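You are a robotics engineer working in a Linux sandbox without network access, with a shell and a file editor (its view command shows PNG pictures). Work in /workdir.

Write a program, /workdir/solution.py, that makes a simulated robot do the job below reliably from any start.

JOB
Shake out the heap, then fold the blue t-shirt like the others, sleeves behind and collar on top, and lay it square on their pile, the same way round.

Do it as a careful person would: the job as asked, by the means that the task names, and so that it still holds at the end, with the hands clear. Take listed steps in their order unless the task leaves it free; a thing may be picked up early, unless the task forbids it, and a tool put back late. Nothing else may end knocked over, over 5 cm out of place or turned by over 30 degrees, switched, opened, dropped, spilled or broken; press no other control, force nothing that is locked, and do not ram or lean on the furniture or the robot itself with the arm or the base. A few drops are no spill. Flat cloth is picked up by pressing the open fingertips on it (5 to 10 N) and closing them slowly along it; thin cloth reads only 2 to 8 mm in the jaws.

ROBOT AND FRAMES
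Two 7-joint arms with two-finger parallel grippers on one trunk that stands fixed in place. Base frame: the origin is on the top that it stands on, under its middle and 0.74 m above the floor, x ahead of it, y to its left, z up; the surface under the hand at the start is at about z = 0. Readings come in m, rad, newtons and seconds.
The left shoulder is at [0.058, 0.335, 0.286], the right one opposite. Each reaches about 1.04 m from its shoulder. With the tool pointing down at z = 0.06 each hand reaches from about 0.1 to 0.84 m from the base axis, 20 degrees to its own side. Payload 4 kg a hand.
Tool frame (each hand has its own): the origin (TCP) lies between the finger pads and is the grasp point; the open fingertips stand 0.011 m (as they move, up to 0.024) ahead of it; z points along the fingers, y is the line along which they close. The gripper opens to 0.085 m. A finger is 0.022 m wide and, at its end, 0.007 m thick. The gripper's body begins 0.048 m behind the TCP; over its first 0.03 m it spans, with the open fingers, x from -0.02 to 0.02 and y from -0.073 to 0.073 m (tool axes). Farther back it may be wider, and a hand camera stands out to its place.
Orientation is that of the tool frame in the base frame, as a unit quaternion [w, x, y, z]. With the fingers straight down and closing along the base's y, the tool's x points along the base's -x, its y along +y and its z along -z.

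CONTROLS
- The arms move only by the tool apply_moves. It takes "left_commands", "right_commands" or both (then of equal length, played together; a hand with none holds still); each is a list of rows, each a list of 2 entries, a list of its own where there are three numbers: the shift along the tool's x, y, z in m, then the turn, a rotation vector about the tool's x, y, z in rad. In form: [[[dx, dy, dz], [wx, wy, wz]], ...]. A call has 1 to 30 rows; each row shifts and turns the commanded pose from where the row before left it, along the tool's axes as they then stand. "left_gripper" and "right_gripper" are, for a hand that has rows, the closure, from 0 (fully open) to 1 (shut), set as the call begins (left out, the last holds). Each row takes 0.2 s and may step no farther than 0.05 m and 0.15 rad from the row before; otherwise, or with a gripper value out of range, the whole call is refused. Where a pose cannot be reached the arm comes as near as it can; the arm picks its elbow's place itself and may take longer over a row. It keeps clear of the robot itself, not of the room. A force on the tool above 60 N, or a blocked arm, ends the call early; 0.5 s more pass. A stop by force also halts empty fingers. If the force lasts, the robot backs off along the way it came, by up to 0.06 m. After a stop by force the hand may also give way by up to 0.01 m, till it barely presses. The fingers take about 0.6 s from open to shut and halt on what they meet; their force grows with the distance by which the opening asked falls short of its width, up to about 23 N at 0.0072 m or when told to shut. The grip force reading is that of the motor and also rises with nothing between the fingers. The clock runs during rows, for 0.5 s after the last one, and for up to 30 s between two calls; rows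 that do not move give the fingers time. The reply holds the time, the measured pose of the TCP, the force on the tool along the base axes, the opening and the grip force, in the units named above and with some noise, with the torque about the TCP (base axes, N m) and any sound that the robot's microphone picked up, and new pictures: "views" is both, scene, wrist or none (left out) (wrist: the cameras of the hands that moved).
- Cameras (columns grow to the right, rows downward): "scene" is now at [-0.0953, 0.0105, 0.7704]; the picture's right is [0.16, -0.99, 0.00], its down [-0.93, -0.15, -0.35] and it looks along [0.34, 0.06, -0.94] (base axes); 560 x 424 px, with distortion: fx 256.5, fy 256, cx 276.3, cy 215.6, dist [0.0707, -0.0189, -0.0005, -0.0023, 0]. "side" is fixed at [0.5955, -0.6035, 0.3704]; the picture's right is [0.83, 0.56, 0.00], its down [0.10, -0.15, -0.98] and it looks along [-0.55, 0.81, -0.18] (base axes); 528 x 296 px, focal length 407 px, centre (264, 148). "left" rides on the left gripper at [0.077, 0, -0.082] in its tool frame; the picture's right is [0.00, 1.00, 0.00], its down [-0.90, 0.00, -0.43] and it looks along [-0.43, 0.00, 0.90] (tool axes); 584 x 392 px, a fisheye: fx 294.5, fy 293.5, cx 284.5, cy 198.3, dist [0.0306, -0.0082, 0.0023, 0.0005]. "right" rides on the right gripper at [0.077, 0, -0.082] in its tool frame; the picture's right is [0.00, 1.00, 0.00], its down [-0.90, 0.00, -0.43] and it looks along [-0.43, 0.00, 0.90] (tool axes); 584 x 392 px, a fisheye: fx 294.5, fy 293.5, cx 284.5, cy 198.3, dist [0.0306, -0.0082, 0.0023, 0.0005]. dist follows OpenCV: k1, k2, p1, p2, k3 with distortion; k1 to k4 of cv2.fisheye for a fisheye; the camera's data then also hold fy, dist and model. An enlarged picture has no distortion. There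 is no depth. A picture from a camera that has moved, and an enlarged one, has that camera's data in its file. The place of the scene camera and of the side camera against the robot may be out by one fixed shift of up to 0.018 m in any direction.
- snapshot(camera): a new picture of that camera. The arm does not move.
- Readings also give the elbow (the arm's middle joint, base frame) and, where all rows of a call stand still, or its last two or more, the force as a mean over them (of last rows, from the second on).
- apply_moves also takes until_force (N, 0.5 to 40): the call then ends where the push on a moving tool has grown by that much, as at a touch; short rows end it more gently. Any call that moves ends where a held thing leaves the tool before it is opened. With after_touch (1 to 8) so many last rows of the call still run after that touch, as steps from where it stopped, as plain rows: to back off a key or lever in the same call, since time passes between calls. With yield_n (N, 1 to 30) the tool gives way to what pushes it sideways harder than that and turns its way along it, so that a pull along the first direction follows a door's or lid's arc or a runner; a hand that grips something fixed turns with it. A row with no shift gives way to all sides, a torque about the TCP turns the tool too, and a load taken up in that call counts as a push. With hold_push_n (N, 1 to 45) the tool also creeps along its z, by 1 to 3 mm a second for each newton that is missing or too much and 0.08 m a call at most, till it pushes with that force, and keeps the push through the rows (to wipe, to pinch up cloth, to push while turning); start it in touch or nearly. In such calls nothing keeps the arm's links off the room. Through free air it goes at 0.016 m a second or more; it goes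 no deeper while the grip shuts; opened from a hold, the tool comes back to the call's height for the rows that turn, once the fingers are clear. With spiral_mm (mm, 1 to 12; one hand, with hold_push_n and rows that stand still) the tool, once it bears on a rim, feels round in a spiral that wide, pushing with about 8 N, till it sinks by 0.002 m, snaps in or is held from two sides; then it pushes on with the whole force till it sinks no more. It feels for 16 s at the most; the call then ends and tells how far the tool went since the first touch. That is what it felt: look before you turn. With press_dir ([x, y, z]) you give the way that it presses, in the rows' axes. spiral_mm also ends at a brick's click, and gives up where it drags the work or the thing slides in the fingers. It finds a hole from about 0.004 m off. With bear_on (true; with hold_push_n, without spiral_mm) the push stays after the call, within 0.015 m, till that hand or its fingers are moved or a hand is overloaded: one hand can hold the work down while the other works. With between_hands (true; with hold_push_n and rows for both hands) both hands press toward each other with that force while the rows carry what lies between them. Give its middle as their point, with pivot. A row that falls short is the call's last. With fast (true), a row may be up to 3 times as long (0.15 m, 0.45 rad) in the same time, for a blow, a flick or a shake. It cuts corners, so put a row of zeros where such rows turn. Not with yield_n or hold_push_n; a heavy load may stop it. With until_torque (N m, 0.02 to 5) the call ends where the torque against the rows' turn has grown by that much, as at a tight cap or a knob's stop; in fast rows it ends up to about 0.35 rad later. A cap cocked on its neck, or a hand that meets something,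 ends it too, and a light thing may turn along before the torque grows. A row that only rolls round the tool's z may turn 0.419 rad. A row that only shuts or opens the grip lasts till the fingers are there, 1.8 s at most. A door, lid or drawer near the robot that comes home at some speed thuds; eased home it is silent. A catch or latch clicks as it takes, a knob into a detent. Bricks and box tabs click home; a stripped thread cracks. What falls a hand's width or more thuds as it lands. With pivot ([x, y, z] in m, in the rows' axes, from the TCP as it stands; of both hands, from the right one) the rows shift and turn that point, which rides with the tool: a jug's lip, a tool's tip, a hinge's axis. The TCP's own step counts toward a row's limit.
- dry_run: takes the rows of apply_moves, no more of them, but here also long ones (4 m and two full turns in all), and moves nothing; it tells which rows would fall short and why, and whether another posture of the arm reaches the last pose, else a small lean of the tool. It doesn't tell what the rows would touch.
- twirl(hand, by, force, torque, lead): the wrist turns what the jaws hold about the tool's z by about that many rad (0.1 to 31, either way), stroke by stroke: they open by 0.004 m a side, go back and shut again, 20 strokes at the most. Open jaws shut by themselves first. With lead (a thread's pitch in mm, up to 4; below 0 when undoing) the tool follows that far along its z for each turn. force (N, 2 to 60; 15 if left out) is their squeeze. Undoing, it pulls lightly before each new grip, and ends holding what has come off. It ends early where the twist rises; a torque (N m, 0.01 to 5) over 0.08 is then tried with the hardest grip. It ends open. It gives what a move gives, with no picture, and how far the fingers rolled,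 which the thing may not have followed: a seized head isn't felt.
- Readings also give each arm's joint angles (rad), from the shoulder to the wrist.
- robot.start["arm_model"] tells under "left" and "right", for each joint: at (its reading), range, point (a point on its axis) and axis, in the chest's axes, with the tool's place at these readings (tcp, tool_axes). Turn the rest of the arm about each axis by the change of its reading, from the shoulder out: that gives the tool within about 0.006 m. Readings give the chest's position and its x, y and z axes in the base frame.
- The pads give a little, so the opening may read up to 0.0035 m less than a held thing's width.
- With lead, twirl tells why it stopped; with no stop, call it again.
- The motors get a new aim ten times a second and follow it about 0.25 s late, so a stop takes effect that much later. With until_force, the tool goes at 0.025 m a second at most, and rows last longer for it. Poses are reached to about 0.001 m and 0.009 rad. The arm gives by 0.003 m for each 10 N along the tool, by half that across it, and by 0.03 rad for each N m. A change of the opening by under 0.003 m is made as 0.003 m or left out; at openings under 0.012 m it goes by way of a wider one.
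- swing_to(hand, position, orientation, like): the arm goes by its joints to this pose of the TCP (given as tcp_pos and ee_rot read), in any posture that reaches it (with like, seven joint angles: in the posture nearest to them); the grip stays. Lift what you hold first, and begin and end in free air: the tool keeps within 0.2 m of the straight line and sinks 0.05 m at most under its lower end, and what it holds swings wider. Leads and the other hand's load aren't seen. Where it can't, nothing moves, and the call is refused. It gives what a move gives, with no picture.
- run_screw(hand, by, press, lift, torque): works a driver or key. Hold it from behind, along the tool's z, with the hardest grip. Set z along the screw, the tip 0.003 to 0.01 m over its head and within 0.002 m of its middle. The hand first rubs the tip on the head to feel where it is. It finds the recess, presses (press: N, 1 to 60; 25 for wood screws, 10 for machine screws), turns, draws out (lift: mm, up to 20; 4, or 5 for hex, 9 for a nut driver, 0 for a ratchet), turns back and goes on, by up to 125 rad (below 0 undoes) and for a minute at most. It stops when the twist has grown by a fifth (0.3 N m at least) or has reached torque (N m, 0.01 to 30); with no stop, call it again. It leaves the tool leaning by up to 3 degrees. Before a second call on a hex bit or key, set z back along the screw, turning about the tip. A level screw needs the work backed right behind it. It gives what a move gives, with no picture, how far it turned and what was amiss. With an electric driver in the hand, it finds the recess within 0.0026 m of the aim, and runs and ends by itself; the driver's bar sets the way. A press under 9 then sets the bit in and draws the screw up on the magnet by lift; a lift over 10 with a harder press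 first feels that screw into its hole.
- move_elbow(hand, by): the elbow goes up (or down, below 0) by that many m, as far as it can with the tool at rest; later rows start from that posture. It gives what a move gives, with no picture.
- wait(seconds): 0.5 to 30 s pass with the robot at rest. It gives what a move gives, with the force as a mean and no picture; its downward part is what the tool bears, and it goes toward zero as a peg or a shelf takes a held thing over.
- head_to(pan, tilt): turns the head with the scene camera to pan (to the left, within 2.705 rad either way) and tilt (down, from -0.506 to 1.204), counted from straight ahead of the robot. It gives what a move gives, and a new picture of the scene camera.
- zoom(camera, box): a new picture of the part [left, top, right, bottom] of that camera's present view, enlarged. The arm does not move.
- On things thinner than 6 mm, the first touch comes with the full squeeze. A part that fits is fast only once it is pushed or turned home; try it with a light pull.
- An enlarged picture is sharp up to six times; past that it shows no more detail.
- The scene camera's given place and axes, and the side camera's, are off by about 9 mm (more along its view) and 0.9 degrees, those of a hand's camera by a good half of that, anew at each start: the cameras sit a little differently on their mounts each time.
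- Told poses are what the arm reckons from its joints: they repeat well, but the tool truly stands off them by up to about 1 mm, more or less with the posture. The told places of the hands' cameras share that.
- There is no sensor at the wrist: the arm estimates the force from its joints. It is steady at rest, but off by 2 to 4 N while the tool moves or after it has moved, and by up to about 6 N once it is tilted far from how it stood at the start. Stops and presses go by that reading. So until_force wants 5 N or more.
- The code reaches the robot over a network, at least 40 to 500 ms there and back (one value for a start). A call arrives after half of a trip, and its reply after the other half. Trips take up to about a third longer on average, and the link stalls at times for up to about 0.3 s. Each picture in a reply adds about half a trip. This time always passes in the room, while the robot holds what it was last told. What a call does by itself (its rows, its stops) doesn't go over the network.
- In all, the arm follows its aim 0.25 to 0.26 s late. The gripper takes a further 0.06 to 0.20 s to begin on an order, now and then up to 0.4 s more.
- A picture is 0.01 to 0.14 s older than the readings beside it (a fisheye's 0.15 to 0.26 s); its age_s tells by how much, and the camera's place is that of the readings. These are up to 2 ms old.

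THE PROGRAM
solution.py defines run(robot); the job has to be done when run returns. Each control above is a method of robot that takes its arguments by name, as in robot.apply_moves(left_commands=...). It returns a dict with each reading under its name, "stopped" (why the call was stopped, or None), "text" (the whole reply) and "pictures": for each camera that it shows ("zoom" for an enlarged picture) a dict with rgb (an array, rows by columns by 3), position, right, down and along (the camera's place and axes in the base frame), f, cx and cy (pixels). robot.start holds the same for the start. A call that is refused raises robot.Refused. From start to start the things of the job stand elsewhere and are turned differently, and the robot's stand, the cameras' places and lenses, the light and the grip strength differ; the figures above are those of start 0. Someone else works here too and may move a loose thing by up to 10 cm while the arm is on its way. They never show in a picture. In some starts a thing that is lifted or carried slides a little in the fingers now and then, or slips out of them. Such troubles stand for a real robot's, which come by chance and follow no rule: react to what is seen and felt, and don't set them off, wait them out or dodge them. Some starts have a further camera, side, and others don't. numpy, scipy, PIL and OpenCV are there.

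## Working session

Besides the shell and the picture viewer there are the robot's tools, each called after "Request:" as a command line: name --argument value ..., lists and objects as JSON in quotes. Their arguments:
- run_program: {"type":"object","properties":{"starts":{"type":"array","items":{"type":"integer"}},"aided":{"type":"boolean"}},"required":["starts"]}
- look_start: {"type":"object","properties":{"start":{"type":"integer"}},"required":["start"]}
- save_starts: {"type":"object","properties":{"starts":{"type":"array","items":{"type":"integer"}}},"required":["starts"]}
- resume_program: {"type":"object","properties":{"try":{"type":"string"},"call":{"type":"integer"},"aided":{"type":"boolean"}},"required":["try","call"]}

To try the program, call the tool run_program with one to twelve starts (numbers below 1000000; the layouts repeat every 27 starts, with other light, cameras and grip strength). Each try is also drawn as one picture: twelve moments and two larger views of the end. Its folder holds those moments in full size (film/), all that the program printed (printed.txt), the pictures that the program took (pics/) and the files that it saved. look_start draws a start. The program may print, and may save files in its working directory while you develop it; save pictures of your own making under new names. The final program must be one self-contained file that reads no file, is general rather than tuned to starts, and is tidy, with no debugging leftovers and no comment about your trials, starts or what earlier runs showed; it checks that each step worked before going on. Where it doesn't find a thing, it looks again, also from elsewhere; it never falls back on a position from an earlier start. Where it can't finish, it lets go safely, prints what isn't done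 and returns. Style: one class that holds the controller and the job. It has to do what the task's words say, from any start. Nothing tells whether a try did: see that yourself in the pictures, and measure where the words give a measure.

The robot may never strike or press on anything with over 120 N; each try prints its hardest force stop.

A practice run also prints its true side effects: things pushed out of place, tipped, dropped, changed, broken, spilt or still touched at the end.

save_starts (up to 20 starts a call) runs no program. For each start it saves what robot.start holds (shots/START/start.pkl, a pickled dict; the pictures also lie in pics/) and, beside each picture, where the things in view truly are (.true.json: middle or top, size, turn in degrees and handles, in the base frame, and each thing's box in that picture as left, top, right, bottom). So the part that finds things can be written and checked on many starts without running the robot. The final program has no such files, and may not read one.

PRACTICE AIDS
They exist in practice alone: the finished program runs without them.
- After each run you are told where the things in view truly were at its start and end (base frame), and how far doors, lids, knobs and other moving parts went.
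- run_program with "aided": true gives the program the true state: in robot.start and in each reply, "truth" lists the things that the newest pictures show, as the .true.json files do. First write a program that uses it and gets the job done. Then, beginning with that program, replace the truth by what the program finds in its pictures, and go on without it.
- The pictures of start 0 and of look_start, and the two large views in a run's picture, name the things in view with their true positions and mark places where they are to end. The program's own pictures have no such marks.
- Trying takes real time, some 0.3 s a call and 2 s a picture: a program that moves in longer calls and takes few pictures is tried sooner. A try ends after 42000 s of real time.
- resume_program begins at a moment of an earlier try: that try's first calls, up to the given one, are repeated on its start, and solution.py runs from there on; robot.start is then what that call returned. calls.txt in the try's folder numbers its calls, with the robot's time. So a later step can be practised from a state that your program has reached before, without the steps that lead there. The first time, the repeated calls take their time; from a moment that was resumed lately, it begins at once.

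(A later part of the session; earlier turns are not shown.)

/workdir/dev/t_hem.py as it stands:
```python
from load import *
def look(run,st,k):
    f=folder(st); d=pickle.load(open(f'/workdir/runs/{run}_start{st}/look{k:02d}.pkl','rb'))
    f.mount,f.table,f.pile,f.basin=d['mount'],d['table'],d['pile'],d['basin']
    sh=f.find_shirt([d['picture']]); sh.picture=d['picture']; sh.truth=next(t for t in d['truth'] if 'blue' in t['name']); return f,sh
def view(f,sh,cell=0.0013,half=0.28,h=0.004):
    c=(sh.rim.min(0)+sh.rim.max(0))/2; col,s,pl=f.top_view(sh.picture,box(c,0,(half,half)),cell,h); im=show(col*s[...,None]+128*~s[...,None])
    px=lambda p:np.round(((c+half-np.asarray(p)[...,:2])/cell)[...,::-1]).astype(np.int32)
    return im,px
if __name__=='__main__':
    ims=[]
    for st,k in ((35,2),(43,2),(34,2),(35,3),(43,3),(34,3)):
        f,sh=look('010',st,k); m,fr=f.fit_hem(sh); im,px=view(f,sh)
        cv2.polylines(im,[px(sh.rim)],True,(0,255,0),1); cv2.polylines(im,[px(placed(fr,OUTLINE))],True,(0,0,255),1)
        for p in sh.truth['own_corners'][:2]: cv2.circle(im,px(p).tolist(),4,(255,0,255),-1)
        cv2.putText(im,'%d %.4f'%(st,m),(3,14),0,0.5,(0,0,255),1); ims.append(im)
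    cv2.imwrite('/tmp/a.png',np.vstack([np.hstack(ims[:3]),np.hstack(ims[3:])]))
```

```bash
cd /workdir/dev; cat src/e_cloth*
```

```text
    # ---- Handling cloth ----

    @staticmethod
    def approach(place, yaw, gap, floor=0.0):
        """Three waypoints down to the cloth. Open fingers are shorter than shut ones."""
        return [waypoint(place, floor + 0.15, yaw, CARRY), waypoint(place, floor + 0.04, yaw, PINCH),
                waypoint(place, floor + 0.009 - 0.013 * (gap / FULL_GAP) ** 2, yaw, PINCH)]

    def set_down(self, place, yaw, ahead, lean, floor=0.0):
        """Three waypoints that tip the held pleat over ahead, and draw the fingers out from under it."""
        return [waypoint(place, floor + 0.012, yaw, PLACE, lean * ahead),
                waypoint(place + self.WIPE * ahead, floor + self.WIPE_RISE, yaw, PLACE, lean * ahead),
                waypoint(place + self.WIPE * ahead, floor + 0.13, yaw, CARRY, lean * ahead / 2)]

    def holding(self, hands):
        return all(self.state[hand + "_finger_gap"] > 0.0012 for hand in hands)

    def pinch(self, plan, shirt, gap, sweeps, at=1):
        """Follows a plan down the approach at that waypoint, presses, and shuts the jaws while they sweep along the cloth."""
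        self.set_out(plan, gap=gap)
        if at > 1:
            self.follow(plan, 1, at)
        if self.has_moved(self.blue, shirt.overview, self.follow(plan, at, at + 1, views="scene")["pictures"]["scene"]):
            raise Setback("the shirt has been moved")
        self.follow(plan, at + 1, at + 2, step=0.02)
        still, press = {hand: [] for hand in plan.hands}, dict(hold_push_n=7)
        for _ in range(4):
            self.move(still, rest=3, **press)
            if all(self.state[hand + "_force"][2] > 3.5 for hand in plan.hands):
                break
        shares = np.array([[0.34], [0.67], [1], [1]])
        self.move(self.shifted({hand: shares * np.r_[sweep, 0] for hand, sweep in zip(plan.hands, sweeps)}), gap=0, **press)
        if not self.holding(plan.hands):
            self.move(still, rest=2, **press)
        self.check_hold(plan.hands)

    def check_hold(self, hands):
        if not self.holding(hands):
            raise Setback("the cloth is not in the jaws")

    def let_go(self, plan, at, gap=0.02):
        """Opens the jaws at the waypoint where a set_down begins, and follows the plan to its end."""
        self.follow(plan, at, at + 1, step=0.015, gap=gap, rest=2)
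        self.follow(plan, at + 1, len(plan.keys) - 1)

    # ---- Shaking out ----

    def far_ends(self, shirt, aslant):
        """Grips at the two ends of the shirt's longest extent, or of the longest that lies well aslant to it."""
        chords = (shirt.rim[::2, None] - shirt.rim[::2]).reshape(-1, 2)
        longest = bearing(chords[length(chords).argmax()])
        if aslant:
            longest = bearing(chords[(length(chords) * (np.abs(np.sin(bearing(chords) - longest)) > 0.55)).argmax()])
        frame = box(shirt.points.mean(0), longest, (0, 0))
        for _ in range(1 if aslant else 2):
            along, across = local(frame, shirt.points).T
            ends = placed(frame, [[end - sense * self.HEAP_INSET, across[sense * (end - along) < 0.014].mean()]
                                  for sense, end in ((1, along.max()), (-1, along.min()))])
            frame.angle = bearing(ends[0] - ends[1])
        return ends

    def hem_corners(self, shirt, frame):
        rim, grips = local(frame, shirt.rim), []
        for side in (1, -1):
            corner = rim[(rim @ (-1, side) - 10 * np.maximum(length(rim - OUTLINE[0] * (1, side)) - 0.05, 0)).argmax()]
            grips.append(corner + (self.HEM_INSET, -side * (self.HEM_GAP / 2 - self.HEM_OUT)))
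        return placed(frame, grips)

    def hanging_plan(self, grips, gap, sweep, freedom, roll):
        """A plan that lifts the shirt by two places; with no roll the jaws close across the line between them."""
        span, choices = length(grips[0] - grips[1]) - 2 * sweep, []
        for pair in (grips, grips[::-1]):
            line = bearing(pair[0] - pair[1])
            turn = wrap(np.pi / 2 - line)
            if abs(turn) < 1.9:
                yaws = {hand: line + roll + np.pi * (hand == "left") for hand in HANDS}
                choices.append({hand: self.approach(grip, yaws[hand], gap) + [
                    waypoint(grip - SIDE[hand] * sweep * unit(line), 0.12, yaws[hand], CARRY),
                    waypoint(self.middle + (0, SIDE[hand] * span / 2), HANG_HEIGHT, yaws[hand] + turn, freedom, (0, 0.15 * SIDE[hand]))]
                    for hand, grip in zip(HANDS, pair)})
        return self.easiest(self.drafts(choices, back=False, flip=2 * np.pi if freedom is LOOSE and not roll else np.pi), [self.basin])

    def hang_up(self, shirt, grips, gap, sweep, freedom, roll):
        """Lifts the shirt by two places, draws it taut and shakes it."""
        span, plan = length(grips[0] - grips[1]) - 2 * sweep, self.hanging_plan(grips, gap, sweep, freedom, roll)
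        if not plan.clear:
            plan = self.hanging_plan(grips, gap, sweep, freedom, np.pi / 2 - roll)
        self.pinch(plan, shirt, gap, [route[plan.keys[4], :2] - route[plan.keys[3], :2] for route in plan.routes.values()])
        self.follow(plan, 3, 5)
        if self.holding(HANDS):
            self.move(self.shifted({hand: [(0, SIDE[hand] * (0.5 - span) / 2, 0)] for hand in HANDS}), step=0.01, until_force=6)
        strokes = np.array([(0, 0, 0), *self.SHAKE * 2, (0, 0, 0), (0, 0, 0), (0, 0, 0)])
        self.travel(self.shifted({hand: strokes - (0, SIDE[hand] * self.SLACK, 0) for hand in HANDS}), step=0.145, fast=True)

    def print_shows(self):
        """Whether the shirt, hanging by its hem, turns its front to the robot."""
        middle = np.mean([self.here(hand)[:3] for hand in HANDS], 0)
        across, down = np.meshgrid(np.arange(-0.08, 0.08, CELL), np.arange(0.17, 0.38, CELL))
        points = middle + np.stack([0 * down, across, -down], -1)
        colours, _ = self.sample(self.picture("scene"), points)
        return self.yellow(colours).sum() * CELL ** 2 > 3e-4

    def lay_out(self, spots, depth, freedom, lean):
        """Trails the hanging shirt down on the best of the spots: (handicap, held edge's place, its way, turn of the hands)."""
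        now = {hand: self.here(hand) for hand in HANDS}
        span, drafts = length(now["left"][:2] - now["right"][:2]), []
        for handicap, place, ahead, turn in sorted(spots, key=lambda spot: spot[0])[:5]:
            routes = {}
            for hand in HANDS:
                offset, yaw = (0, SIDE[hand] * span / 2), now[hand][3] + turn
                end, first = place + turned(offset, turn), place - (depth + self.DRAG) * ahead
                route = [now[hand]] + [
                    waypoint(now[hand][:2] - offset + share * (first - now[hand][:2] + offset) + turned(offset, share * turn),
                             HANG_HEIGHT + share * (depth + 0.04 - HANG_HEIGHT), now[hand][3] + share * turn, freedom)
                    for share in (1 / 3, 2 / 3, 1)]
                route += [waypoint(end - (depth + self.DRAG - 0.03) * ahead, depth - 0.02, yaw, freedom),
                          waypoint(end - 0.045 * ahead, 0.035, yaw, CARRY, 0.8 * lean * ahead), *self.set_down(end, yaw, ahead, lean)]
                routes[hand] = route + [self.parked(hand, route[-1])]
            drafts.append(self.draft(routes, True, handicap))
        plan = self.easiest(drafts, [self.basin])
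        self.follow(plan, 0, 6)
        self.let_go(plan, 6)

    def shake_by_ends(self, shirt, aslant):
        self.tucked = None
        self.hang_up(shirt, self.far_ends(shirt, aslant), self.HEAP_GAP, self.HEAP_SWEEP, LOOSE, 0)
        self.lay_out([(-600 * min(room, 0.05), place, -unit(angle), wrap(2 * angle) / 2) for room, place, angle in self.rough_spots],
                     0.31, LOOSE, self.LEAN)

    def shake_by_hem(self, shirt, frame):
        """Ends with the shirt face up, and with its collar pointing a way from which the hands can turn it to the pile."""
        self.hang_up(shirt, self.hem_corners(shirt, frame), self.HEM_GAP, self.HEM_SWEEP, CARRY, np.pi / 2)
        front, spots = np.pi * self.print_shows(), []
        for room, place, angle in self.flat_spots:
            if abs(wrap(angle - front)) < 1.75:
                spots.append((60 * max(0.8 - angle, 0) + 300 * max(angle - 1.9, 0) - 600 * min(room, 0.04), place, -unit(angle), wrap(angle - front)))
        self.lay_out(spots, SHIRT_LENGTH - 0.02, CARRY, self.HEM_LEAN)
        self.tucked = set()

    # ---- Folding ----

    def tuck(self, shirt, frame):
        """Lifts the shirt by the ends of a crease till a side hangs free, and lays it back with that side trailing under."""
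        side = frame.spread[0]
        crease = np.median(self.flank(shirt, frame, side)[STATIONS < 0.22]) - self.FLAP
        line = box(placed(frame, (0, side * crease)), frame.angle, (0, 0))
        along, across = local(line, shirt.points).T
        on_line = along[np.abs(across + side * 0.004) < CELL]
        ends = placed(line, [(on_line.min() + self.TUCK_INSET, 0), (on_line.max() - self.TUCK_INSET, 0)])
        inward, height = unit(line.angle - side * np.pi / 2), np.clip((side * across).max() + self.TUCK_CLEAR, 0.08, 0.15)
        gap, yaw, routes = self.TUCK_GAP, line.angle, []
        for grip, sense in zip(ends, (-1, 1)):
            held = grip + gap / 2 * inward + sense * self.TAUT * unit(line.angle)
            arc = [(0.8 * height, height, 0), (height + self.OVERSHOOT, height - 0.01, 0), (0.04, 0.035, 0.8)]
            routes.append(self.approach(grip, yaw, gap)
                          + [waypoint(held + way * inward, up, yaw, CARRY, -lean * self.TUCK_LEAN * inward) for way, up, lean in arc]
                          + self.set_down(held + self.TUCK_END * inward, yaw, -inward, self.TUCK_LEAN))
        choices = [dict(zip(HANDS, pair)) for pair in (routes, routes[::-1]) if pair[0][0][1] > pair[1][0][1] - 0.12]
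        plan = self.easiest(self.drafts(choices), [self.basin])
        self.pinch(plan, shirt, gap, [gap / 2 * inward] * 2)
        self.tucked.add(side)
        self.follow(plan, 3, 5, step=self.TUCK_STEP)
        self.follow(plan, 5, 7, step=self.TUCK_STEP)
        self.let_go(plan, 7)

    def way_to_pile(self, start, facing):
        """Places and facings for the hanging shirt, between the mast and the left arm's column to the pile's collar end."""
        goal = placed(self.pile, (self.pile.half[0] + self.RUN_UP, 0))
        stops = [(*start, facing), (*PASSAGE[0], 1.05), (*PASSAGE[1], 1.2), (*goal, self.pile.angle)]
        if goal[1] > 0.33:
            stops.insert(3, (-0.17, 0.29, (self.pile.angle + 0.9) / 2))
        return np.vstack([np.linspace(one, other, int(abs(one[2] - other[2]) / 0.5) + 2)[1:] for one, other in zip(stops, stops[1:])])

    def stacking_plan(self, middle, angle, half):
        """A plan for both hands from the strip's middle to the pile and back; also the waypoint where the trailing begins."""
        drop, ahead = self.FOLDED_LENGTH - self.FOLD_GAP / 2, -unit(self.pile.angle)
        top, end = middle + 0.9 * drop * unit(angle), placed(self.pile, (self.FOLD_END + self.FOLD_GAP / 2 - self.pile.half[0], 0))
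        way, routes, taut = self.way_to_pile(top, angle), {}, half + self.FOLD_TAUT
        for hand, side in SIDE.items():
            yaw, last_yaw = angle + np.pi / 2, self.pile.angle + np.pi / 2
            here, there = side * taut * unit(yaw), side * taut * unit(last_yaw)
            carried = [waypoint(stop[:2] + side * taut * unit(stop[2] + np.pi / 2), self.CARRY_HEIGHT, stop[2] + np.pi / 2, HANG) for stop in way]
            routes[hand] = [
                *self.approach(middle + side * half * unit(yaw), yaw, self.FOLD_GAP, 0.002),
                waypoint(top + here, drop + 0.02, yaw, CARRY), waypoint(top + here, self.CARRY_HEIGHT, yaw, HANG), *carried,
                *np.linspace(waypoint(way[-1, :2] + there, PILE_HEIGHT + drop - self.DIP, last_yaw, HANG), waypoint(
                    end + there - 0.03 * ahead, PILE_HEIGHT + 0.04, last_yaw, CARRY, 0.8 * self.FOLD_LEAN * ahead), 5),
                *self.set_down(end + there, last_yaw, ahead, self.FOLD_LEAN, PILE_HEIGHT + self.FOLD_FLOOR), *carried[-2::-1]]
        return self.easiest(self.drafts([routes]), [self.basin, self.pile]), 5 + len(way)

    def stack(self, shirt, frame):
        """Lifts the strip by its middle, so that it hangs in half, and trails it over the pile with the collar half on top."""
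        self.locate_pile()
        self.turn_head(FRONT_VIEW)
        left, right = (np.polyfit(STATIONS, side * self.flank(shirt, frame, side), 1) for side in (1, -1))
        slope, offset = (left + right) / 2
        frame = box(placed(frame, (0, offset)), frame.angle + slope, (0, 0))
        fold = local(frame, shirt.rim)[:, 0].max() - self.FOLDED_LENGTH
        plan, over = self.stacking_plan(placed(frame, (fold, 0)), frame.angle, np.polyval(left - right, fold) / 2 - self.FOLD_INSET)
        self.pinch(plan, shirt, self.FOLD_GAP, [self.FOLD_SWEEP * self.FOLD_GAP * unit(frame.angle)] * 2)
        try:
            for first, last, step in ((3, 5, 0.03), (5, over, 0.035), (over, over + 6, 0.025)):
                self.check_hold(HANDS)
                self.follow(plan, first, last, step=step)
        except Setback:
            self.retrace(plan, 4, over + 6)
            raise
        self.let_go(plan, over + 6, self.FOLD_OPEN)

    def fetch(self, shirt):
        """Brings the shirt back to the middle of the table with one hand, from the pile or from where it has fallen."""
        self.tucked = None
        grip, choices = shirt.points[self.outside(shirt, shirt.points).argmin()], []
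        stops = np.array([self.middle] + [stop for stop in (*PASSAGE, (-0.17, 0.29)) if stop[0] > grip[0] - 0.06] + [grip])
        for hand in HANDS:
            yaws = np.unwrap(self.azimuth(hand, stops)) + np.pi
            way = [waypoint(stop, FETCH_HEIGHT, yaw, ROAM) for stop, yaw in zip(stops, yaws)]
            down = self.approach(grip, yaws[-1], self.HEAP_GAP, PILE_HEIGHT * (box_distance(self.pile, grip) < 0.02))
            choices.append({hand: [*way, *down, down[0], *way[::-1], waypoint(self.middle, 0.1, yaws[0], LOOSE), way[0]]})
        plan, at = self.easiest(self.drafts(choices, flip=np.pi / 2), [self.basin]), len(stops) + 1
        try:
            self.pinch(plan, shirt, self.HEAP_GAP, [(self.HEAP_SWEEP, 0)], at)
        except Setback:
            self.retrace(plan, 0, at + 2)
            raise
        self.follow(plan, at + 2, len(plan.keys) - 3, step=0.035)
        self.let_go(plan, len(plan.keys) - 3, self.HEAP_GAP)

    def squared(self, shirt, angle):
        """The rectangle that the folded shirt fills, facing about that way, with the collar's rise included."""
        near = box_distance(box(shirt.points.mean(0), 0, (0.3, 0.3)), shirt.places) < 0
        window = np.ix_(near.any(1), near.any(0))
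        shape = self.best_rectangle(2.0 * shirt.mask[window] - 1, shirt.places[window], shirt.points.mean(0),
                                    angle + np.radians(np.arange(-14, 14.1, 1)))
        return box(placed(shape, (COLLAR_RISE / 2, 0)), shape.angle, shape.half + (COLLAR_RISE / 2, 0))

    HEAP_INSET, HEAP_GAP, HEM_GAP, HEM_OUT, HEM_INSET, HEM_LEAN = 0.015, 0.04, 0.038, 0.005, 0.017, 0.7
    HEAP_SWEEP, HEM_SWEEP = 0.003, 0.004
    LEAN, WIPE, WIPE_RISE, DRAG, SLACK = 0.5, 0.03, 0.025, 0.06, 0.009
    SHAKE = [(0.09, 0, -0.03), (0, 0, 0.015)]
    WIDTH, FLAP, TUCK_GAP, TUCK_INSET, TUCK_CLEAR, TUCK_LEAN, TUCK_END, TUCK_STEP, OVERSHOOT, TAUT = 0.162, 0.072, 0.036, 0.016, 0.005, 0.5, 0.0, 0.025, 0.028, 0.002
    FOLDED_LENGTH, FOLD_INSET, FOLD_GAP, FOLD_SWEEP, FOLD_END, FOLD_LEAN, FOLD_FLOOR, FOLD_OPEN, FOLD_TAUT = 0.228, 0.014, 0.06, 0.5, -0.012, 0.5, 0.006, 0.03, 0.003
    CARRY_HEIGHT, RUN_UP, DIP = 0.28, 0.012, 0.0
```

```bash
cd /workdir/dev; cat src/f_job* dbg.py looks.py sheet.py t_end.py
```

```text
    # ---- Looking ----

    def turn_head(self, view):
        if view != self.view:
            self.call("head_to", **view)
            self.view = view
        return self.picture("scene")

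    def close_ups(self, place, views):
        """Pictures of a place by both hand cameras, from one or two viewpoints each."""
        routes = {}
        for hand, side in SIDE.items():
            route = [waypoint(place + (0.06, 0.15 * side), 0.21, np.pi, CARRY),
                     waypoint(place + (0.12, 0.17 * side), 0.29, np.pi * (1 + 0.92 * side), CARRY)][:views]
            routes[hand] = [self.parked(hand, route[0]), *route, self.parked(hand, route[-1])]
        plan, pictures = self.easiest([self.draft(routes)], []), []
        for index in range(views):
            self.follow(plan, index, index + 1) if index else self.set_out(plan)
            self.call("wait", seconds=0.5)
            pictures += [self.picture(hand) for hand in HANDS]
        self.follow(plan, views, views + 1)
        return pictures

    def survey(self):
        """Finds the table, the pile and the basin, and fits the cameras' mounts."""
        self.park()
        overviews = [self.turn_head(FRONT_VIEW)]
        for pan in (2.0, -2.0, 1.0, -1.0, 2.7):
            self.pile_view = dict(pan=pan, tilt=1.2)
            overviews.append(self.turn_head(self.pile_view))
            self.table = self.find_table(overviews)
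            self.pile = self.find_pile(overviews[-1])
            if self.pile:
                break
        else:
            raise Unfinished("the pile of folded shirts is not to be seen")
        behind = self.enlarged(overviews[-1], lifted(np.vstack([box_corners(box(self.pile.centre, 0, (0.2, 0.2))), (0.1, 0)]), 0))
        front = self.turn_head(FRONT_VIEW)
        ahead = self.enlarged(front, lifted(np.array([[0.08, 0.3], [0.08, -0.3], [0.5, 0.42], [0.5, -0.42], [0.8, 0]]), 0))
        self.basin = self.find_basin(front, np.array([0.55, 0.0]), 0.25)[1]
        heap = self.find_shirt([front], 0.04)
        self.calibrate([ahead, behind], self.close_ups(heap.points.mean(0) if heap else np.array([0.25, 0.0]), 2))
        self.table, self.pile = self.find_table(overviews), self.find_pile(behind) or self.pile

    def locate_pile(self):
        """Looks at the pile afresh, and farther round if it is not where it was."""
        for pan in (0, -0.5, 0.5):
            overview = self.turn_head(dict(self.pile_view, pan=min(self.pile_view["pan"] + pan, 2.7)))
            pile = self.find_pile(self.enlarged(overview, lifted(box_corners(box(self.pile.centre, 0, (0.22, 0.22))), 0)))
            if pile:
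                self.pile = pile
                return
        raise Unfinished("the pile of folded shirts is not to be seen")

    def look(self, view=FRONT_VIEW, height=0.006):
        """The shirt as it lies now, or None. A heap's foot hides behind its top, so the hands look at it as well."""
        for _ in range(3):
            overview = self.turn_head(view)
            shirt = self.find_shirt([overview], height)
            if shirt is None or view is FRONT_VIEW and shirt.points[:, 0].mean() < 0.05:
                return None
            pictures = [self.enlarged(overview, lifted(box_corners(box(
                (shirt.rim.min(0) + shirt.rim.max(0)) / 2, 0, np.ptp(shirt.rim, axis=0) / 2 + 0.02)), height))]
            if shirt.share < 0.35 and view is FRONT_VIEW:
                pictures += self.close_ups(shirt.points.mean(0), 1)
                if self.has_moved(self.blue, overview, self.picture("scene")):
                    continue
            shirt = self.find_shirt(pictures, height)
            if shirt:
                shirt.overview, shirt.picture = overview, pictures[0]
                return shirt
        return None

    def look_behind(self):
        for view in (self.pile_view, *(dict(pan=pan, tilt=1.2) for pan in (1.0, 2.7, -1.0, -2.0, 0.0))):
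            shirt = self.look(view, PILE_HEIGHT + 0.012)
            if shirt:
                return shirt
        raise Unfinished("the blue shirt is not to be seen")

    # ---- The job ----

    def slide_basin(self, way, plan):
        last = len(plan.keys) - 1
        self.set_out(plan, gap=0.05)
        self.follow(plan, 1, 2, step=0.03)
        self.move({hand: [] for hand in plan.hands}, rest=1, gap=0)
        if not self.holding(plan.hands):
            raise Setback("the basin's wall was not caught")
        self.follow(plan, 2, last - 2, step=0.03)
        self.basin = way[-1]
        self.follow(plan, last - 2, last, gap=0.035, rest=3)

    def make_room(self):
        """Slides the basin along the table's edge, out of the way."""
        front = self.picture("scene")
        self.basin = self.find_basin(front, np.array([0.55, 0.0]), 0.25)[1]
        heap = self.find_shirt([front], 0.04)
        for way in self.basin_ways(heap.rim):
            plan = self.basin_plan(way, [box(heap.points.mean(0), 0, (0.08, 0.08), 0.115)])
            if plan and plan.strain < 4:
                self.slide_basin(way, plan)
                self.basin_way = way
                break
        angles = np.radians(np.arange(-172.5, 180, 15))
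        self.flat_spots = self.spots(OUTLINE, angles, self.basin)
        half = np.array([[-0.02, 0.23], [0.04, 0.23], [0.1, 0.16], [0.31, 0.155]])
        self.rough_spots = self.spots(np.vstack([half, half[::-1] * (1, -1)]), angles[np.abs(np.sin(angles)) < 0.8], self.basin)
        self.middle = np.mean([place + SHIRT_LENGTH / 2 * unit(angle) for _, place, angle in self.flat_spots[:6]], 0)

    def restore_basin(self):
        way = [self.basin, *self.basin_way[-2::-1]]
        self.slide_basin(way, self.basin_plan(way, []))

    def lies_neatly(self, shirt):
        """The shirt's frame if it lies flat and face up, with no side folded but those that were tucked; else None."""
        if self.tucked is None or shirt.emblem is None:
            return None
        misfit, frame = self.fit_front(shirt)
        if misfit < 0.008 and frame.filled > 0.91 and {*frame.spread, *self.tucked} == {1, -1}:
            return frame
        return None

    def next_step(self, barred, rough_shakes):
        """Looks at the shirt, and returns the step that suits it with that step's arguments."""
        shirt = self.look()
        if shirt is None:
            return self.fetch, self.look_behind()
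        steps, frame = [], self.lies_neatly(shirt)
        if frame:
            steps.append((self.tuck if frame.spread else self.stack, shirt, frame))
        misfit, frame = self.fit_hem(shirt)
        if misfit < 0.009:
            steps.append((self.shake_by_hem, shirt, frame))
        steps += [(self.shake_by_ends, shirt, rough_shakes % 3 > 0), (self.fetch, shirt)]
        for step in steps:
            if step[0] not in barred:
                return step
        raise Unfinished("the hands cannot get at the shirt")

    def fold_and_stack(self, steps):
        barred, rough_shakes = [], 0
        for _ in range(steps):
            step, *arguments = self.next_step(barred, rough_shakes)
            rough_shakes = rough_shakes + 1 if step == self.shake_by_ends else 0
            try:
                step(*arguments)
                if step == self.stack:
                    return True
                barred = []
            except Setback as setback:
                barred += [step] * isinstance(setback, Blocked)
                self.park()
        return False


import os, sys, time, pickle


class Dev(ShirtFolder):
    def __init__(self, robot):
        super().__init__(robot)
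        self.st = int(os.environ.get('ST') or os.getcwd().split('start')[-1].split('_')[0])
        self.n, self.t0, self.truth = 0, time.time(), robot.start.get('truth') or []
        self.logf = open(os.environ.get('LOG', 'log.txt'), 'w'); self.k = 0; self.story = []; self.out = os.environ.get('OUT', '')

    def log(self, *a):
        print(*a, file=self.logf, flush=True)

    def thing(self, word):
        return next((t for t in self.truth if word in t['name']), None)

    def call(self, control, **kw):
        t = time.time(); self.n += 1
        try:
            out = super().call(control, **kw)
        except Blocked as e:
            self.log(self.n, control, 'REFUSED', e); raise
        rows = max([len(v) for k, v in kw.items() if k.endswith('commands')] or [0])
        who = '<'.join([f.name for f in __import__('traceback').extract_stack()[-2::-1] if f.name not in ('move', 'travel', 'call')][:3])
        self.log('%d %s[%s] %s clock %s real %.0f/%.0f %s' % (self.n, control, rows or '', who, out.get('clock'), time.time() - t, time.time() - self.t0, 'STOP ' + out['stopped'] if out.get('stopped') else ''))
        if 'left_tcp_pos' in out and control in ('apply_moves', 'swing_to'):
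            for h in HANDS:
                if h + '_commands' in kw or kw.get('hand') == h:
                    w = self.here(h)
                    self.log('    ', h[0], 'tip', w[:3].round(4).tolist(), 'yaw/lean', w[3:6].round(2).tolist(), 'F', out[h + '_force'], 'gap', out[h + '_finger_gap'], out[h + '_finger_force'], np.round(out[h + '_joint angles'], 1).tolist())
        for l in out['text'].split('\n'):
            if not l.startswith(('clock', 'left_', 'right_', 'chest', 'head pan', 'left joints', 'right joints', 'taken')) and 'cy of its own' not in l and l != out.get('stopped'): self.log('     |', l)
        if out.get('truth'):
            self.truth = [t for t in self.truth if t['name'] not in [u['name'] for u in out['truth']]] + out['truth']
            t = self.thing('blue t')
            line = str((t['own_corners'], t['neck'], t['lies_open'], t['top_z'])) if t else ''
            if line != getattr(self, 'tline', ''): self.log('     T', line)
            self.tline = line
        return out

    def explain(self, plan):
        T = plan.terms ** 2; n = (T.shape[1] - 22) // len(plan.hands); o = {}
        for i, h in enumerate(plan.hands):
            t = T[:, i * n:(i + 1) * n]; k = 0
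            for name, m in (('pos', 3), ('lean', 3), ('yaw', 1), ('lev', 1), ('roll', 2), ('lim', 7), ('sing', 2), ('floor', 22), ('steep', 1), ('body', 18), ('self', 10)):
                v = t[:, k:k + m].sum(1); k += m
                if v.sum() > 4: o[h[0] + name] = '%d@%d' % (v.sum(), np.searchsorted(plan.keys, v.argmax()))
        v = T[:, -22:].sum(1)
        if v.sum() > 3: o['arms'] = '%d@%d' % (v.sum(), np.searchsorted(plan.keys, v.argmax()))
        o['smooth'] = round(plan.cost - T.sum()); return o

    def easiest(self, drafts, things):
        t = time.time(); plan = super().easiest(drafts, things)
        self.log('  PLAN cost %.0f strain %.1f handicap %.0f' % (plan.cost, plan.strain, plan.handicap), sys._getframe(1).f_code.co_name, 'of', len(drafts), '%.1fs' % (time.time() - t), 'clear' if plan.clear else 'NOTCLEAR', self.explain(plan))
        return plan

    def follow(self, plan, first, last, **options):
        who = sys._getframe(1).f_code.co_name
        if who in ('tuck', 'stack', 'lay_out') and 'views' not in options: options['views'] = 'both'
        if who == 'stack' and options.get('step') == 0.025: self.turn_head(self.pile_view); super().follow(plan, first, first + 1, **options); super().follow(plan, first + 1, first + 4, **options); first += 4
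        if who == 'let_go' and 'gap' in options and sys._getframe(2).f_code.co_name != 'lay_out': options['views'] = 'wrist'
        reply = super().follow(plan, first, last, **options)
        miss = max(length(self.pose(h)[0] - a.tcp[plan.keys[last]]) for h, a in plan.arms.items())
        drift = max(np.abs(self.joints(h) - a.joints[plan.keys[last]]).max() for h, a in plan.arms.items())
        if miss > 0.005 or drift > 0.35: self.log('  MISS %.3f drift %.2f' % (miss, drift), {h: a.joints[plan.keys[last]].round(1).tolist() for h, a in plan.arms.items()})
        return reply

    def look(self, *a, **k):
        shirt = super().look(*a, **k)
        if shirt is None: self.log('  LOOK none'); return None
        self.k += 1
        self.log('  LOOK', self.k, 'share %.2f' % shirt.share, 'emblem', shirt.emblem, self.thing('blue t'))
        self.save()
        pickle.dump(dict(picture=shirt.picture, overview=shirt.overview, rim=shirt.rim, mount=self.mount, table=self.table, pile=self.pile, basin=self.basin, truth=self.truth, n=self.n), open(self.out + 'look%02d.pkl' % self.k, 'wb'))
        return shirt

    def next_step(self, *a):
        step = super().next_step(*a); shirt = step[1]
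        m, fr = self.fit_front(shirt) if shirt.emblem is not None else (1, None)
        self.log('  FRONT %.4f' % m, fr)
        if fr and m < 0.009: self.log('  FLANKS', [self.flank(shirt, fr, s).round(3).tolist() for s in (1, -1)])
        h = self.fit_hem(shirt); self.log('  HEM %.4f' % h[0], h[1]); self.log('  STEP', step[0].__name__)
        self.story.append('%.2f/%.0f/%.2f/%.0f %s' % (shirt.share, 1000 * min(m, 0.099), fr.filled if fr else 0, 1000 * min(h[0], 0.099), step[0].__name__.split('_')[-1]))
        if step[0] == self.stack: self.story.append(str((2 * self.squared(shirt, fr.angle).half).round(3)))
        return step

    def park(self):
        e = sys.exc_info()[1]
        if e: self.log('  SETBACK', e); self.story.append(str(e)[:40])
        super().park()

    def save(self):
        pickle.dump({k: v for k, v in vars(self).items() if k not in ('robot', 'logf', 'state', 'truth')}, open(self.out + 'self.pkl', 'wb'))


def run(robot):
    f = Dev(robot)
    try:
        trial(f, robot)
    except Exception as e:
        import traceback; f.log(traceback.format_exc()); print('ERR', repr(e)[:150], traceback.extract_tb(e.__traceback__)[-1].lineno)
    print('real', round(time.time() - f.t0), 'clock', f.state['clock'])
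from load import *
def sheet(run,sts,out='/tmp/a.png',sel=None,cell=0.002,half=0.27):
    rows=[]
    for st in sts:
        f=folder(st); ims=[]
        N=sorted(glob.glob(f'/workdir/runs/{run}_start{st}/look*.pkl'))
        for n in (N if sel is None else N[sel]):
            d=pickle.load(open(n,'rb')); f.mount=d['mount']; c=(d['rim'].min(0)+d['rim'].max(0))/2
            col,s,pl=f.top_view(d['picture'],box(c,0,(half,half)),cell,0.05 if c[0]<0.05 else 0.004); im=show(col*s[...,None]+128*~s[...,None])
            cv2.putText(im,f'{st}/{n[-6:-4]}',(3,14),0,0.5,(0,0,255),1); ims.append(im)
        rows.append(np.hstack(ims))
    w=max(r.shape[1] for r in rows); cv2.imwrite(out,np.vstack([np.pad(r,((0,0),(0,w-r.shape[1]),(0,0))) for r in rows]))
if __name__=='__main__':
    sheet(sys.argv[1],[int(a) for a in sys.argv[2].split(',')],sel=eval(sys.argv[3]) if len(sys.argv)>3 else None,cell=float(sys.argv[4]) if len(sys.argv)>4 else 0.002,half=float(sys.argv[5]) if len(sys.argv)>5 else 0.27)
import sys,cv2,numpy as np,glob
def sheet(paths,out='/tmp/a.png',cols=3,w=520):
    ims=[]
    for p in paths:
        im=cv2.imread(p); im=cv2.resize(im,(w,int(w*0.72)),interpolation=cv2.INTER_AREA); cv2.putText(im,p.split('/')[-3][-7:]+'/'+p.split('/')[-1][:-4],(3,14),0,0.5,(0,0,255),1); ims.append(im)
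    while len(ims)%cols: ims.append(ims[0]*0)
    cv2.imwrite(out,np.vstack([np.hstack(ims[i:i+cols]) for i in range(0,len(ims),cols)]))
if __name__=='__main__':
    run=sys.argv[1]; sheet([f'/workdir/runs/{run}/pics/{n}.png' for n in sys.argv[2].split(',')],cols=int(sys.argv[3]) if len(sys.argv)>3 else 3,w=int(sys.argv[4]) if len(sys.argv)>4 else 520)
from t_hem import *
def end(run,st,k=-1,cell=0.0008,half=0.19):
    n=sorted(glob.glob(f'/workdir/runs/{run}_start{st}/look*.pkl'))[k]; f=folder(st); d=pickle.load(open(n,'rb')); f.mount,f.table,f.pile=d['mount'],d['table'],d['pile']
    col,s,pl=f.top_view(d['picture'],box(f.pile.centre,f.pile.angle,(half,half)),cell,0.055); im=show(col*s[...,None]+128*~s[...,None])
    px=lambda p:np.round(((half-local(f.pile,np.asarray(p)[...,:2]))/cell)[...,::-1]).astype(np.int32)
    t=next(t for t in d['truth'] if 'blue' in t['name']); y=next((t for t in d['truth'] if 'yellow' in t['name']),None)
    cv2.polylines(im,[px(np.array(y['corners'])) if y and 'corners' in y else px(box_corners(f.pile))],True,(0,255,255),1); cv2.polylines(im,[px(np.array(t['corners']))],True,(0,0,255),1)
    for p in t['own_corners']: cv2.circle(im,px(p).tolist(),4,(255,0,255),-1)
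    cv2.circle(im,px(t['neck']).tolist(),4,(0,255,0),-1)
    cv2.putText(im,'%d top %.3f'%(st,t['top_z']),(3,14),0,0.5,(0,0,255),1); return im
if __name__=='__main__':
    ims=[end(sys.argv[1],int(s)) for s in sys.argv[2].split(',')]
    while len(ims)%3: ims.append(ims[0]*0)
    cv2.imwrite('/tmp/a.png',np.vstack([np.hstack(ims[i:i+3]) for i in range(0,len(ims),3)]))
```

```bash
cd /workdir/runs; for s in 100 57 58 56; do echo "=== $s"; grep -n -E "PLAN|STEP|SETBACK|MISS|STOP|REFUSED|\|" 012_start$s/log.txt | cut -c1-260; done
```

```text
=== 100
19:  PLAN cost 16 strain 1.7 handicap 0 close_ups of 1 0.1s clear {'smooth': 10}
41:  PLAN cost 9 strain 0.1 handicap 0 basin_plan of 4 0.1s clear {'smooth': 8}
63:  PLAN cost 3 strain 0.1 handicap 0 close_ups of 1 0.1s clear {'smooth': 3}
81:  STEP shake_by_ends
82:  PLAN cost 16 strain 0.9 handicap 0 hanging_plan of 2 0.3s clear {'smooth': 9}
117:54 apply_moves[8] hang_up<shake_by_ends<fold_and_stack clock 145.6 real 100/1757 STOP stopped in row 6 (left hand): the force on the tool changed by as much as was asked; the commanded pose now lies on the row's line, as far along as the tool got
125:  PLAN cost 31 strain 3.0 handicap -30 lay_out of 5 1.2s clear {'rlean': '4@3', 'smooth': 14}
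150:  STEP shake_by_hem
151:  PLAN cost 10 strain 0.9 handicap 0 hanging_plan of 2 0.2s clear {'smooth': 8}
182:  MISS 0.005 drift 0.08 {'left': [0.3, -0.0, -0.0, 1.3, -0.2, 1.6, -0.3], 'right': [0.6, 0.0, -0.0, 1.3, 0.1, 1.6, 2.3]}
183:72 apply_moves[7] hang_up<shake_by_hem<fold_and_stack clock 199.5 real 49/2658 STOP stopped in row 2 (right hand): the force on the tool changed by as much as was asked; the commanded pose now lies on the row's line, as far along as the tool got
193:  PLAN cost 51 strain 6.3 handicap -24 lay_out of 5 1.6s clear {'llean': '5@7', 'rlean': '19@7', 'rroll': '4@6', 'smooth': 18}
223:  STEP tuck
224:  PLAN cost 15 strain 1.1 handicap 0 tuck of 6 1.4s clear {'smooth': 10}
250:  MISS 0.006 drift 0.04 {'left': [0.2, 0.6, -0.2, 1.8, -0.1, 0.5, -1.2], 'right': [1.0, 0.3, 0.2, 2.3, 0.4, 0.6, -0.2]}
268:  STEP tuck
269:  PLAN cost 13 strain 0.8 handicap 0 tuck of 6 0.8s clear {'smooth': 9}
299:  MISS 0.006 drift 0.03 {'left': [0.3, 0.5, -0.0, 1.7, 0.1, 1.1, -1.2], 'right': [0.6, 0.2, -0.3, 2.2, -0.2, 0.7, 0.2]}
317:  STEP stack
323:  PLAN cost 76 strain 14.1 handicap 0 stacking_plan of 4 4.6s clear {'llean': '12@15', 'lroll': '4@2', 'rlean': '20@16', 'smooth': 31}
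354:  MISS 0.008 drift 0.37 {'left': [1.2, 0.1, 0.4, 2.0, 0.6, 1.0, 2.6], 'right': [0.9, 0.7, 0.2, 0.9, -0.0, 1.3, -1.5]}
367:  MISS 0.004 drift 0.41 {'left': [2.0, 0.1, -0.8, 1.8, -0.1, 1.0, 0.2], 'right': [1.6, 0.6, -0.3, 1.3, -0.2, 0.9, -1.4]}
387:     | left hand out of reach, approached as far as the arm can: row 9 (row 9: the arm would meet the other arm; short by 0.006 m and 0.087 rad)
389:  MISS 0.007 drift 1.98 {'left': [1.3, 0.9, -0.8, 1.8, -0.0, 0.8, 0.7], 'right': [1.7, 0.7, -0.2, 1.7, -0.1, 1.0, -1.5]}
393:     | left hand out of reach, approached as far as the arm can: row 2 (row 2: the arm would meet the robot's body; short by 0.01 m and 0.017 rad)
397:     | left hand out of reach, approached as far as the arm can: row 1 (row 1: the arm would meet the robot's body; short by 0.023 m and 0.122 rad)
398:     | right hand out of reach, approached as far as the arm can: row 1 (row 1: the arm would meet the robot's body; short by 0.005 m and 0.017 rad)
402:     | left hand out of reach, approached as far as the arm can: row 1 (row 1: the arm would meet the robot's body; short by 0.038 m and 0.122 rad)
403:  SETBACK an arm fell short
406:     | left hand out of reach, approached as far as the arm can: row 2 (row 2: the arm would meet the robot's body; short by 0.025 m and 0.0 rad)
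409:138 swing_to REFUSED swing_to was refused: it found no way there; nothing moved
411:  SETBACK swing_to was refused: it found no way there; nothing moved
414:     | left hand out of reach, approached as far as the arm can: row 2 (row 2: the arm would meet the robot's body; short by 0.025 m and 0.0 rad)
417:141 swing_to REFUSED swing_to was refused: it found no way there; nothing moved
=== 57
19:  PLAN cost 17 strain 2.4 handicap 0 close_ups of 1 0.1s clear {'smooth': 10}
41:  PLAN cost 5 strain 0.0 handicap 0 basin_plan of 7 0.2s clear {'smooth': 5}
63:  PLAN cost 3 strain 0.1 handicap 0 close_ups of 1 0.1s clear {'smooth': 3}
81:  STEP shake_by_ends
82:  PLAN cost 22 strain 2.1 handicap 0 hanging_plan of 2 0.3s clear {'smooth': 12}
117:54 apply_moves[8] hang_up<shake_by_ends<fold_and_stack clock 135.7 real 98/1769 STOP stopped in row 6 (right hand): the force on the tool changed by as much as was asked; the commanded pose now lies on the row's line, as far along as the tool got
125:  PLAN cost 23 strain 2.2 handicap -24 lay_out of 5 1.5s clear {'smooth': 10}
150:  STEP shake_by_hem
151:  PLAN cost 10 strain 0.7 handicap 0 hanging_plan of 6 0.7s clear {'smooth': 8}
182:72 apply_moves[6] hang_up<shake_by_hem<fold_and_stack clock 187.2 real 54/2633 STOP stopped in row 2 (right hand): the force on the tool changed by as much as was asked; the commanded pose now lies on the row's line, as far along as the tool got
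192:  PLAN cost 36 strain 5.1 handicap -7 lay_out of 5 3.2s clear {'rlean': '12@7', 'smooth': 19}
216:     | left hand out of reach, approached as far as the arm can: row 4 (row 4: the arm would meet the other arm; short by 0.026 m and 0.052 rad)
220:     | left hand out of reach, approached as far as the arm can: row 1 (row 1: the arm would meet the other arm; short by 0.04 m and 0.087 rad)
224:     | left hand out of reach, approached as far as the arm can: row 1 (row 1: the arm would meet the other arm; short by 0.043 m and 0.087 rad)
225:  SETBACK an arm fell short
240:  STEP shake_by_ends
241:  PLAN cost 14 strain 2.8 handicap 0 hanging_plan of 2 0.4s clear {'smooth': 8}
272:  MISS 0.006 drift 0.15 {'left': [0.9, -0.1, -0.0, 1.4, 0.2, 1.6, 2.9], 'right': [0.0, -0.1, 0.3, 1.4, -0.1, 1.8, -1.2]}
281:  PLAN cost 55 strain 5.6 handicap -25 lay_out of 5 1.7s clear {'llean': '17@6', 'lyaw': '7@5', 'smooth': 25}
289:     | left hand out of reach, approached as far as the arm can: row 2 (row 2: the arm would meet the robot's body; short by 0.009 m and 0.052 rad)
294:     | left hand out of reach, approached as far as the arm can: row 1 (row 1: the arm would meet the robot's body; short by 0.017 m and 0.052 rad)
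299:     | left hand out of reach, approached as far as the arm can: row 1 (row 1: the arm would meet the robot's body; short by 0.02 m and 0.122 rad)
301:  SETBACK an arm fell short
315:  PLAN cost 5 strain 0.4 handicap 0 close_ups of 1 0.1s clear {'smooth': 3}
333:  STEP fetch
334:  PLAN cost 8 strain 0.2 handicap 0 fetch of 10 0.7s clear {'smooth': 7}
376:  PLAN cost 3 strain 0.1 handicap 0 close_ups of 1 0.1s clear {'smooth': 2}
394:  STEP shake_by_ends
395:  PLAN cost 13 strain 1.7 handicap 0 hanging_plan of 2 0.3s clear {'smooth': 8}
427:152 apply_moves[7] hang_up<shake_by_ends<fold_and_stack clock 383.9 real 127/5634 STOP stopped in row 7 (right hand): the force on the tool changed by as much as was asked; the commanded pose now lies on the row's line, as far along as the tool got
435:  PLAN cost 18 strain 0.9 handicap -25 lay_out of 5 0.9s clear {'smooth': 11}
461:  STEP shake_by_ends
462:  PLAN cost 13 strain 2.3 handicap 0 hanging_plan of 1 0.1s clear {'smooth': 7}
493:170 apply_moves[6] hang_up<shake_by_ends<fold_and_stack clock 426.2 real 55/6488 STOP stopped in row 5 (left hand): the force on the tool changed by as much as was asked; the commanded pose now lies on the row's line, as far along as the tool got
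501:  PLAN cost 18 strain 2.8 handicap -24 lay_out of 5 1.2s clear {'smooth': 10}
=== 58
19:  PLAN cost 16 strain 1.7 handicap 0 close_ups of 1 0.1s clear {'smooth': 10}
41:  PLAN cost 7 strain 0.1 handicap 0 basin_plan of 8 0.3s clear {'smooth': 7}
61:  PLAN cost 3 strain 0.1 handicap 0 close_ups of 1 0.1s clear {'smooth': 3}
79:  STEP shake_by_ends
80:  PLAN cost 14 strain 0.9 handicap 0 hanging_plan of 1 0.1s clear {'smooth': 9}
114:  MISS 0.006 drift 0.02 {'left': [0.7, -0.0, 0.1, 1.3, -0.1, 1.5, -2.2], 'right': [0.7, -0.0, 0.2, 1.4, -0.1, 1.5, -2.2]}
119:54 apply_moves[8] hang_up<shake_by_ends<fold_and_stack clock 153.6 real 93/1808 STOP stopped in row 6 (left hand): the force on the tool changed by as much as was asked; the commanded pose now lies on the row's line, as far along as the tool got
127:  PLAN cost 26 strain 2.3 handicap -30 lay_out of 5 0.8s clear {'rlean': '4@7', 'smooth': 10}
152:  STEP shake_by_hem
153:  PLAN cost 10 strain 0.9 handicap 0 hanging_plan of 4 0.4s clear {'smooth': 8}
188:73 apply_moves[7] hang_up<shake_by_hem<fold_and_stack clock 211.3 real 53/2744 STOP stopped in row 4 (left hand): the force on the tool changed by as much as was asked; the commanded pose now lies on the row's line, as far along as the tool got
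198:  PLAN cost 36 strain 6.0 handicap -24 lay_out of 5 2.3s clear {'llean': '4@7', 'rlean': '12@7', 'smooth': 17}
229:  STEP tuck
230:  PLAN cost 19 strain 1.3 handicap 0 tuck of 4 0.8s clear {'smooth': 13}
268:  MISS 0.002 drift 0.36 {'left': [-0.3, 0.0, 0.3, 2.0, 0.0, 1.0, -1.3], 'right': [0.5, -0.0, 0.9, 2.1, 0.4, 0.9, -0.5]}
275:  STEP tuck
276:  PLAN cost 14 strain 0.9 handicap 0 tuck of 4 0.8s clear {'smooth': 10}
308:  MISS 0.006 drift 0.04 {'left': [0.5, 0.6, 0.0, 1.6, 0.0, 1.2, -1.4], 'right': [0.4, 0.1, -0.3, 2.4, -0.3, 0.7, 0.5]}
326:  STEP stack
332:  PLAN cost 94 strain 12.0 handicap 0 stacking_plan of 4 6.4s clear {'llean': '10@17', 'lroll': '5@1', 'rpos': '7@11', 'rlean': '29@17', 'ryaw': '4@12', 'smooth': 32}
363:  MISS 0.014 drift 0.33 {'left': [1.5, 0.1, 0.6, 1.9, 0.5, 1.0, 2.6], 'right': [0.7, 0.6, -0.0, 1.1, 0.1, 1.3, 1.7]}
387:     | right hand out of reach, approached as far as the arm can: row 2 (row 2: the arm would meet the other arm; short by 0.005 m and 0.017 rad)
389:133 apply_moves[1] follow<follow<stack clock 374.0 real 44/5508 STOP stopped in row 1 (left hand): the arm was blocked (arm near the other arm); the commanded pose is now the measured one
392:     | left hand out of reach, approached as far as the arm can: row 1 (row 1: the arm would meet the other arm; short by 0.009 m and 0.035 rad)
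393:     | right hand out of reach, approached as far as the arm can: row 1 (row 1: the arm would meet the other arm; short by 0.011 m and 0.052 rad)
394:     | stops so far: 1
399:     | right hand out of reach, approached as far as the arm can: row 1 (row 1: the arm would meet the other arm; short by 0.019 m and 0.087 rad)
400:     | stops so far: 1
405:     | stops so far: 1
410:     | stops so far: 1
415:     | stops so far: 1
420:     | stops so far: 1
422:  SETBACK stopped in row 1 (left hand): the arm was blocked (arm near the other arm); the commanded pose is now the measured one
425:     | stops so far: 1
429:     | stops so far: 1
433:     | stops so far: 1
436:     | stops so far: 1
438:     | stops so far: 1
441:  PLAN cost 3 strain 0.2 handicap 0 close_ups of 1 0.1s clear {'smooth': 2}
444:     | stops so far: 1
447:     | stops so far: 1
451:     | stops so far: 1
453:     | stops so far: 1
459:     | stops so far: 1
464:  STEP shake_by_ends
465:  PLAN cost 9 strain 0.5 handicap 0 hanging_plan of 1 0.1s clear {'smooth': 5}
468:     | stops so far: 1
471:     | stops so far: 1
475:     | stops so far: 1
479:     | stops so far: 1
484:     | stops so far: 1
489:     | stops so far: 1
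494:     | stops so far: 1
499:     | stops so far: 1
504:     | stops so far: 1
506:  MISS 0.006 drift 0.08 {'left': [0.5, 0.1, -0.1, 1.2, -0.1, 1.6, -2.3], 'right': [0.5, 0.1, 0.0, 1.2, -0.1, 1.7, -1.9]}
510:     | stops so far: 1
512:164 apply_moves[6] hang_up<shake_by_ends<fold_and_stack clock 467.8 real 154/6849 STOP stopped in row 6 (left hand): the force on the tool changed by as much as was asked; the commanded pose now lies on the row's line, as far along as the tool got
515:     | stops so far: 1
520:     | stops so far: 1
522:  PLAN cost 25 strain 3.2 handicap -30 lay_out of 5 1.5s clear {'llean': '5@7', 'smooth': 11}
526:     | stops so far: 1
531:     | stops so far: 1
536:     | stops so far: 1
541:     | stops so far: 1
546:     | stops so far: 1
=== 56
19:  PLAN cost 30 strain 6.3 handicap 0 close_ups of 1 0.5s clear {'rlean': '7@2', 'ryaw': '5@2', 'smooth': 13}
41:  PLAN cost 5 strain 0.0 handicap 0 basin_plan of 13 0.3s clear {'smooth': 5}
59:  PLAN cost 4 strain 0.1 handicap 0 close_ups of 1 0.1s clear {'smooth': 3}
77:  STEP shake_by_ends
78:  PLAN cost 21 strain 1.8 handicap 0 hanging_plan of 2 0.3s clear {'smooth': 11}
116:53 apply_moves[8] hang_up<shake_by_ends<fold_and_stack clock 163.3 real 103/1890 STOP stopped in row 6 (right hand): the force on the tool changed by as much as was asked; the commanded pose now lies on the row's line, as far along as the tool got
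124:  PLAN cost 26 strain 1.8 handicap -14 lay_out of 5 0.7s clear {'llean': '4@5', 'smooth': 13}
150:  STEP shake_by_hem
151:  PLAN cost 24 strain 3.9 handicap 0 hanging_plan of 4 0.6s clear {'llean': '10@3', 'smooth': 12}
186:72 apply_moves[7] hang_up<shake_by_hem<fold_and_stack clock 214.4 real 47/2917 STOP stopped in row 2 (left hand): the force on the tool changed by as much as was asked; the commanded pose now lies on the row's line, as far along as the tool got
196:  PLAN cost 70 strain 17.7 handicap 2 lay_out of 5 1.6s clear {'llean': '25@7', 'rlean': '15@7', 'smooth': 20}
226:  STEP tuck
227:  PLAN cost 97 strain 27.1 handicap 0 tuck of 4 1.0s NOTCLEAR {'llean': '11@8', 'rpos': '14@4', 'rlean': '14@4', 'ryaw': '11@4', 'rfloor': '21@4', 'smooth': 20}
228:  SETBACK there is no room for the hands
235:  STEP shake_by_hem
236:  PLAN cost 14 strain 1.4 handicap 0 hanging_plan of 4 0.4s clear {'smooth': 10}
270:95 apply_moves[8] hang_up<shake_by_hem<fold_and_stack clock 279.7 real 67/4201 STOP stopped in row 3 (left hand): the force on the tool changed by as much as was asked; the commanded pose now lies on the row's line, as far along as the tool got
280:  PLAN cost 68 strain 20.7 handicap 2 lay_out of 5 1.5s clear {'llean': '17@6', 'rlean': '24@7', 'smooth': 18}
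310:  STEP tuck
311:  PLAN cost 89 strain 24.2 handicap 0 tuck of 4 0.5s NOTCLEAR {'llean': '9@8', 'rpos': '15@4', 'rlean': '16@4', 'rfloor': '25@6', 'smooth': 17}
312:  SETBACK there is no room for the hands
319:  STEP shake_by_hem
320:  PLAN cost 13 strain 0.8 handicap 0 hanging_plan of 4 0.5s clear {'smooth': 10}
354:118 apply_moves[7] hang_up<shake_by_hem<fold_and_stack clock 335.6 real 41/5274 STOP stopped in row 3 (left hand): the force on the tool changed by as much as was asked; the commanded pose now lies on the row's line, as far along as the tool got
364:  PLAN cost 69 strain 20.8 handicap 2 lay_out of 5 1.1s clear {'llean': '18@6', 'rlean': '24@7', 'smooth': 19}
```

```bash
cd /workdir/dev; python3 looks.py 012 54,56,58,62,57,100 "slice(1,None)" 0.002
```

```text
(no output)
```

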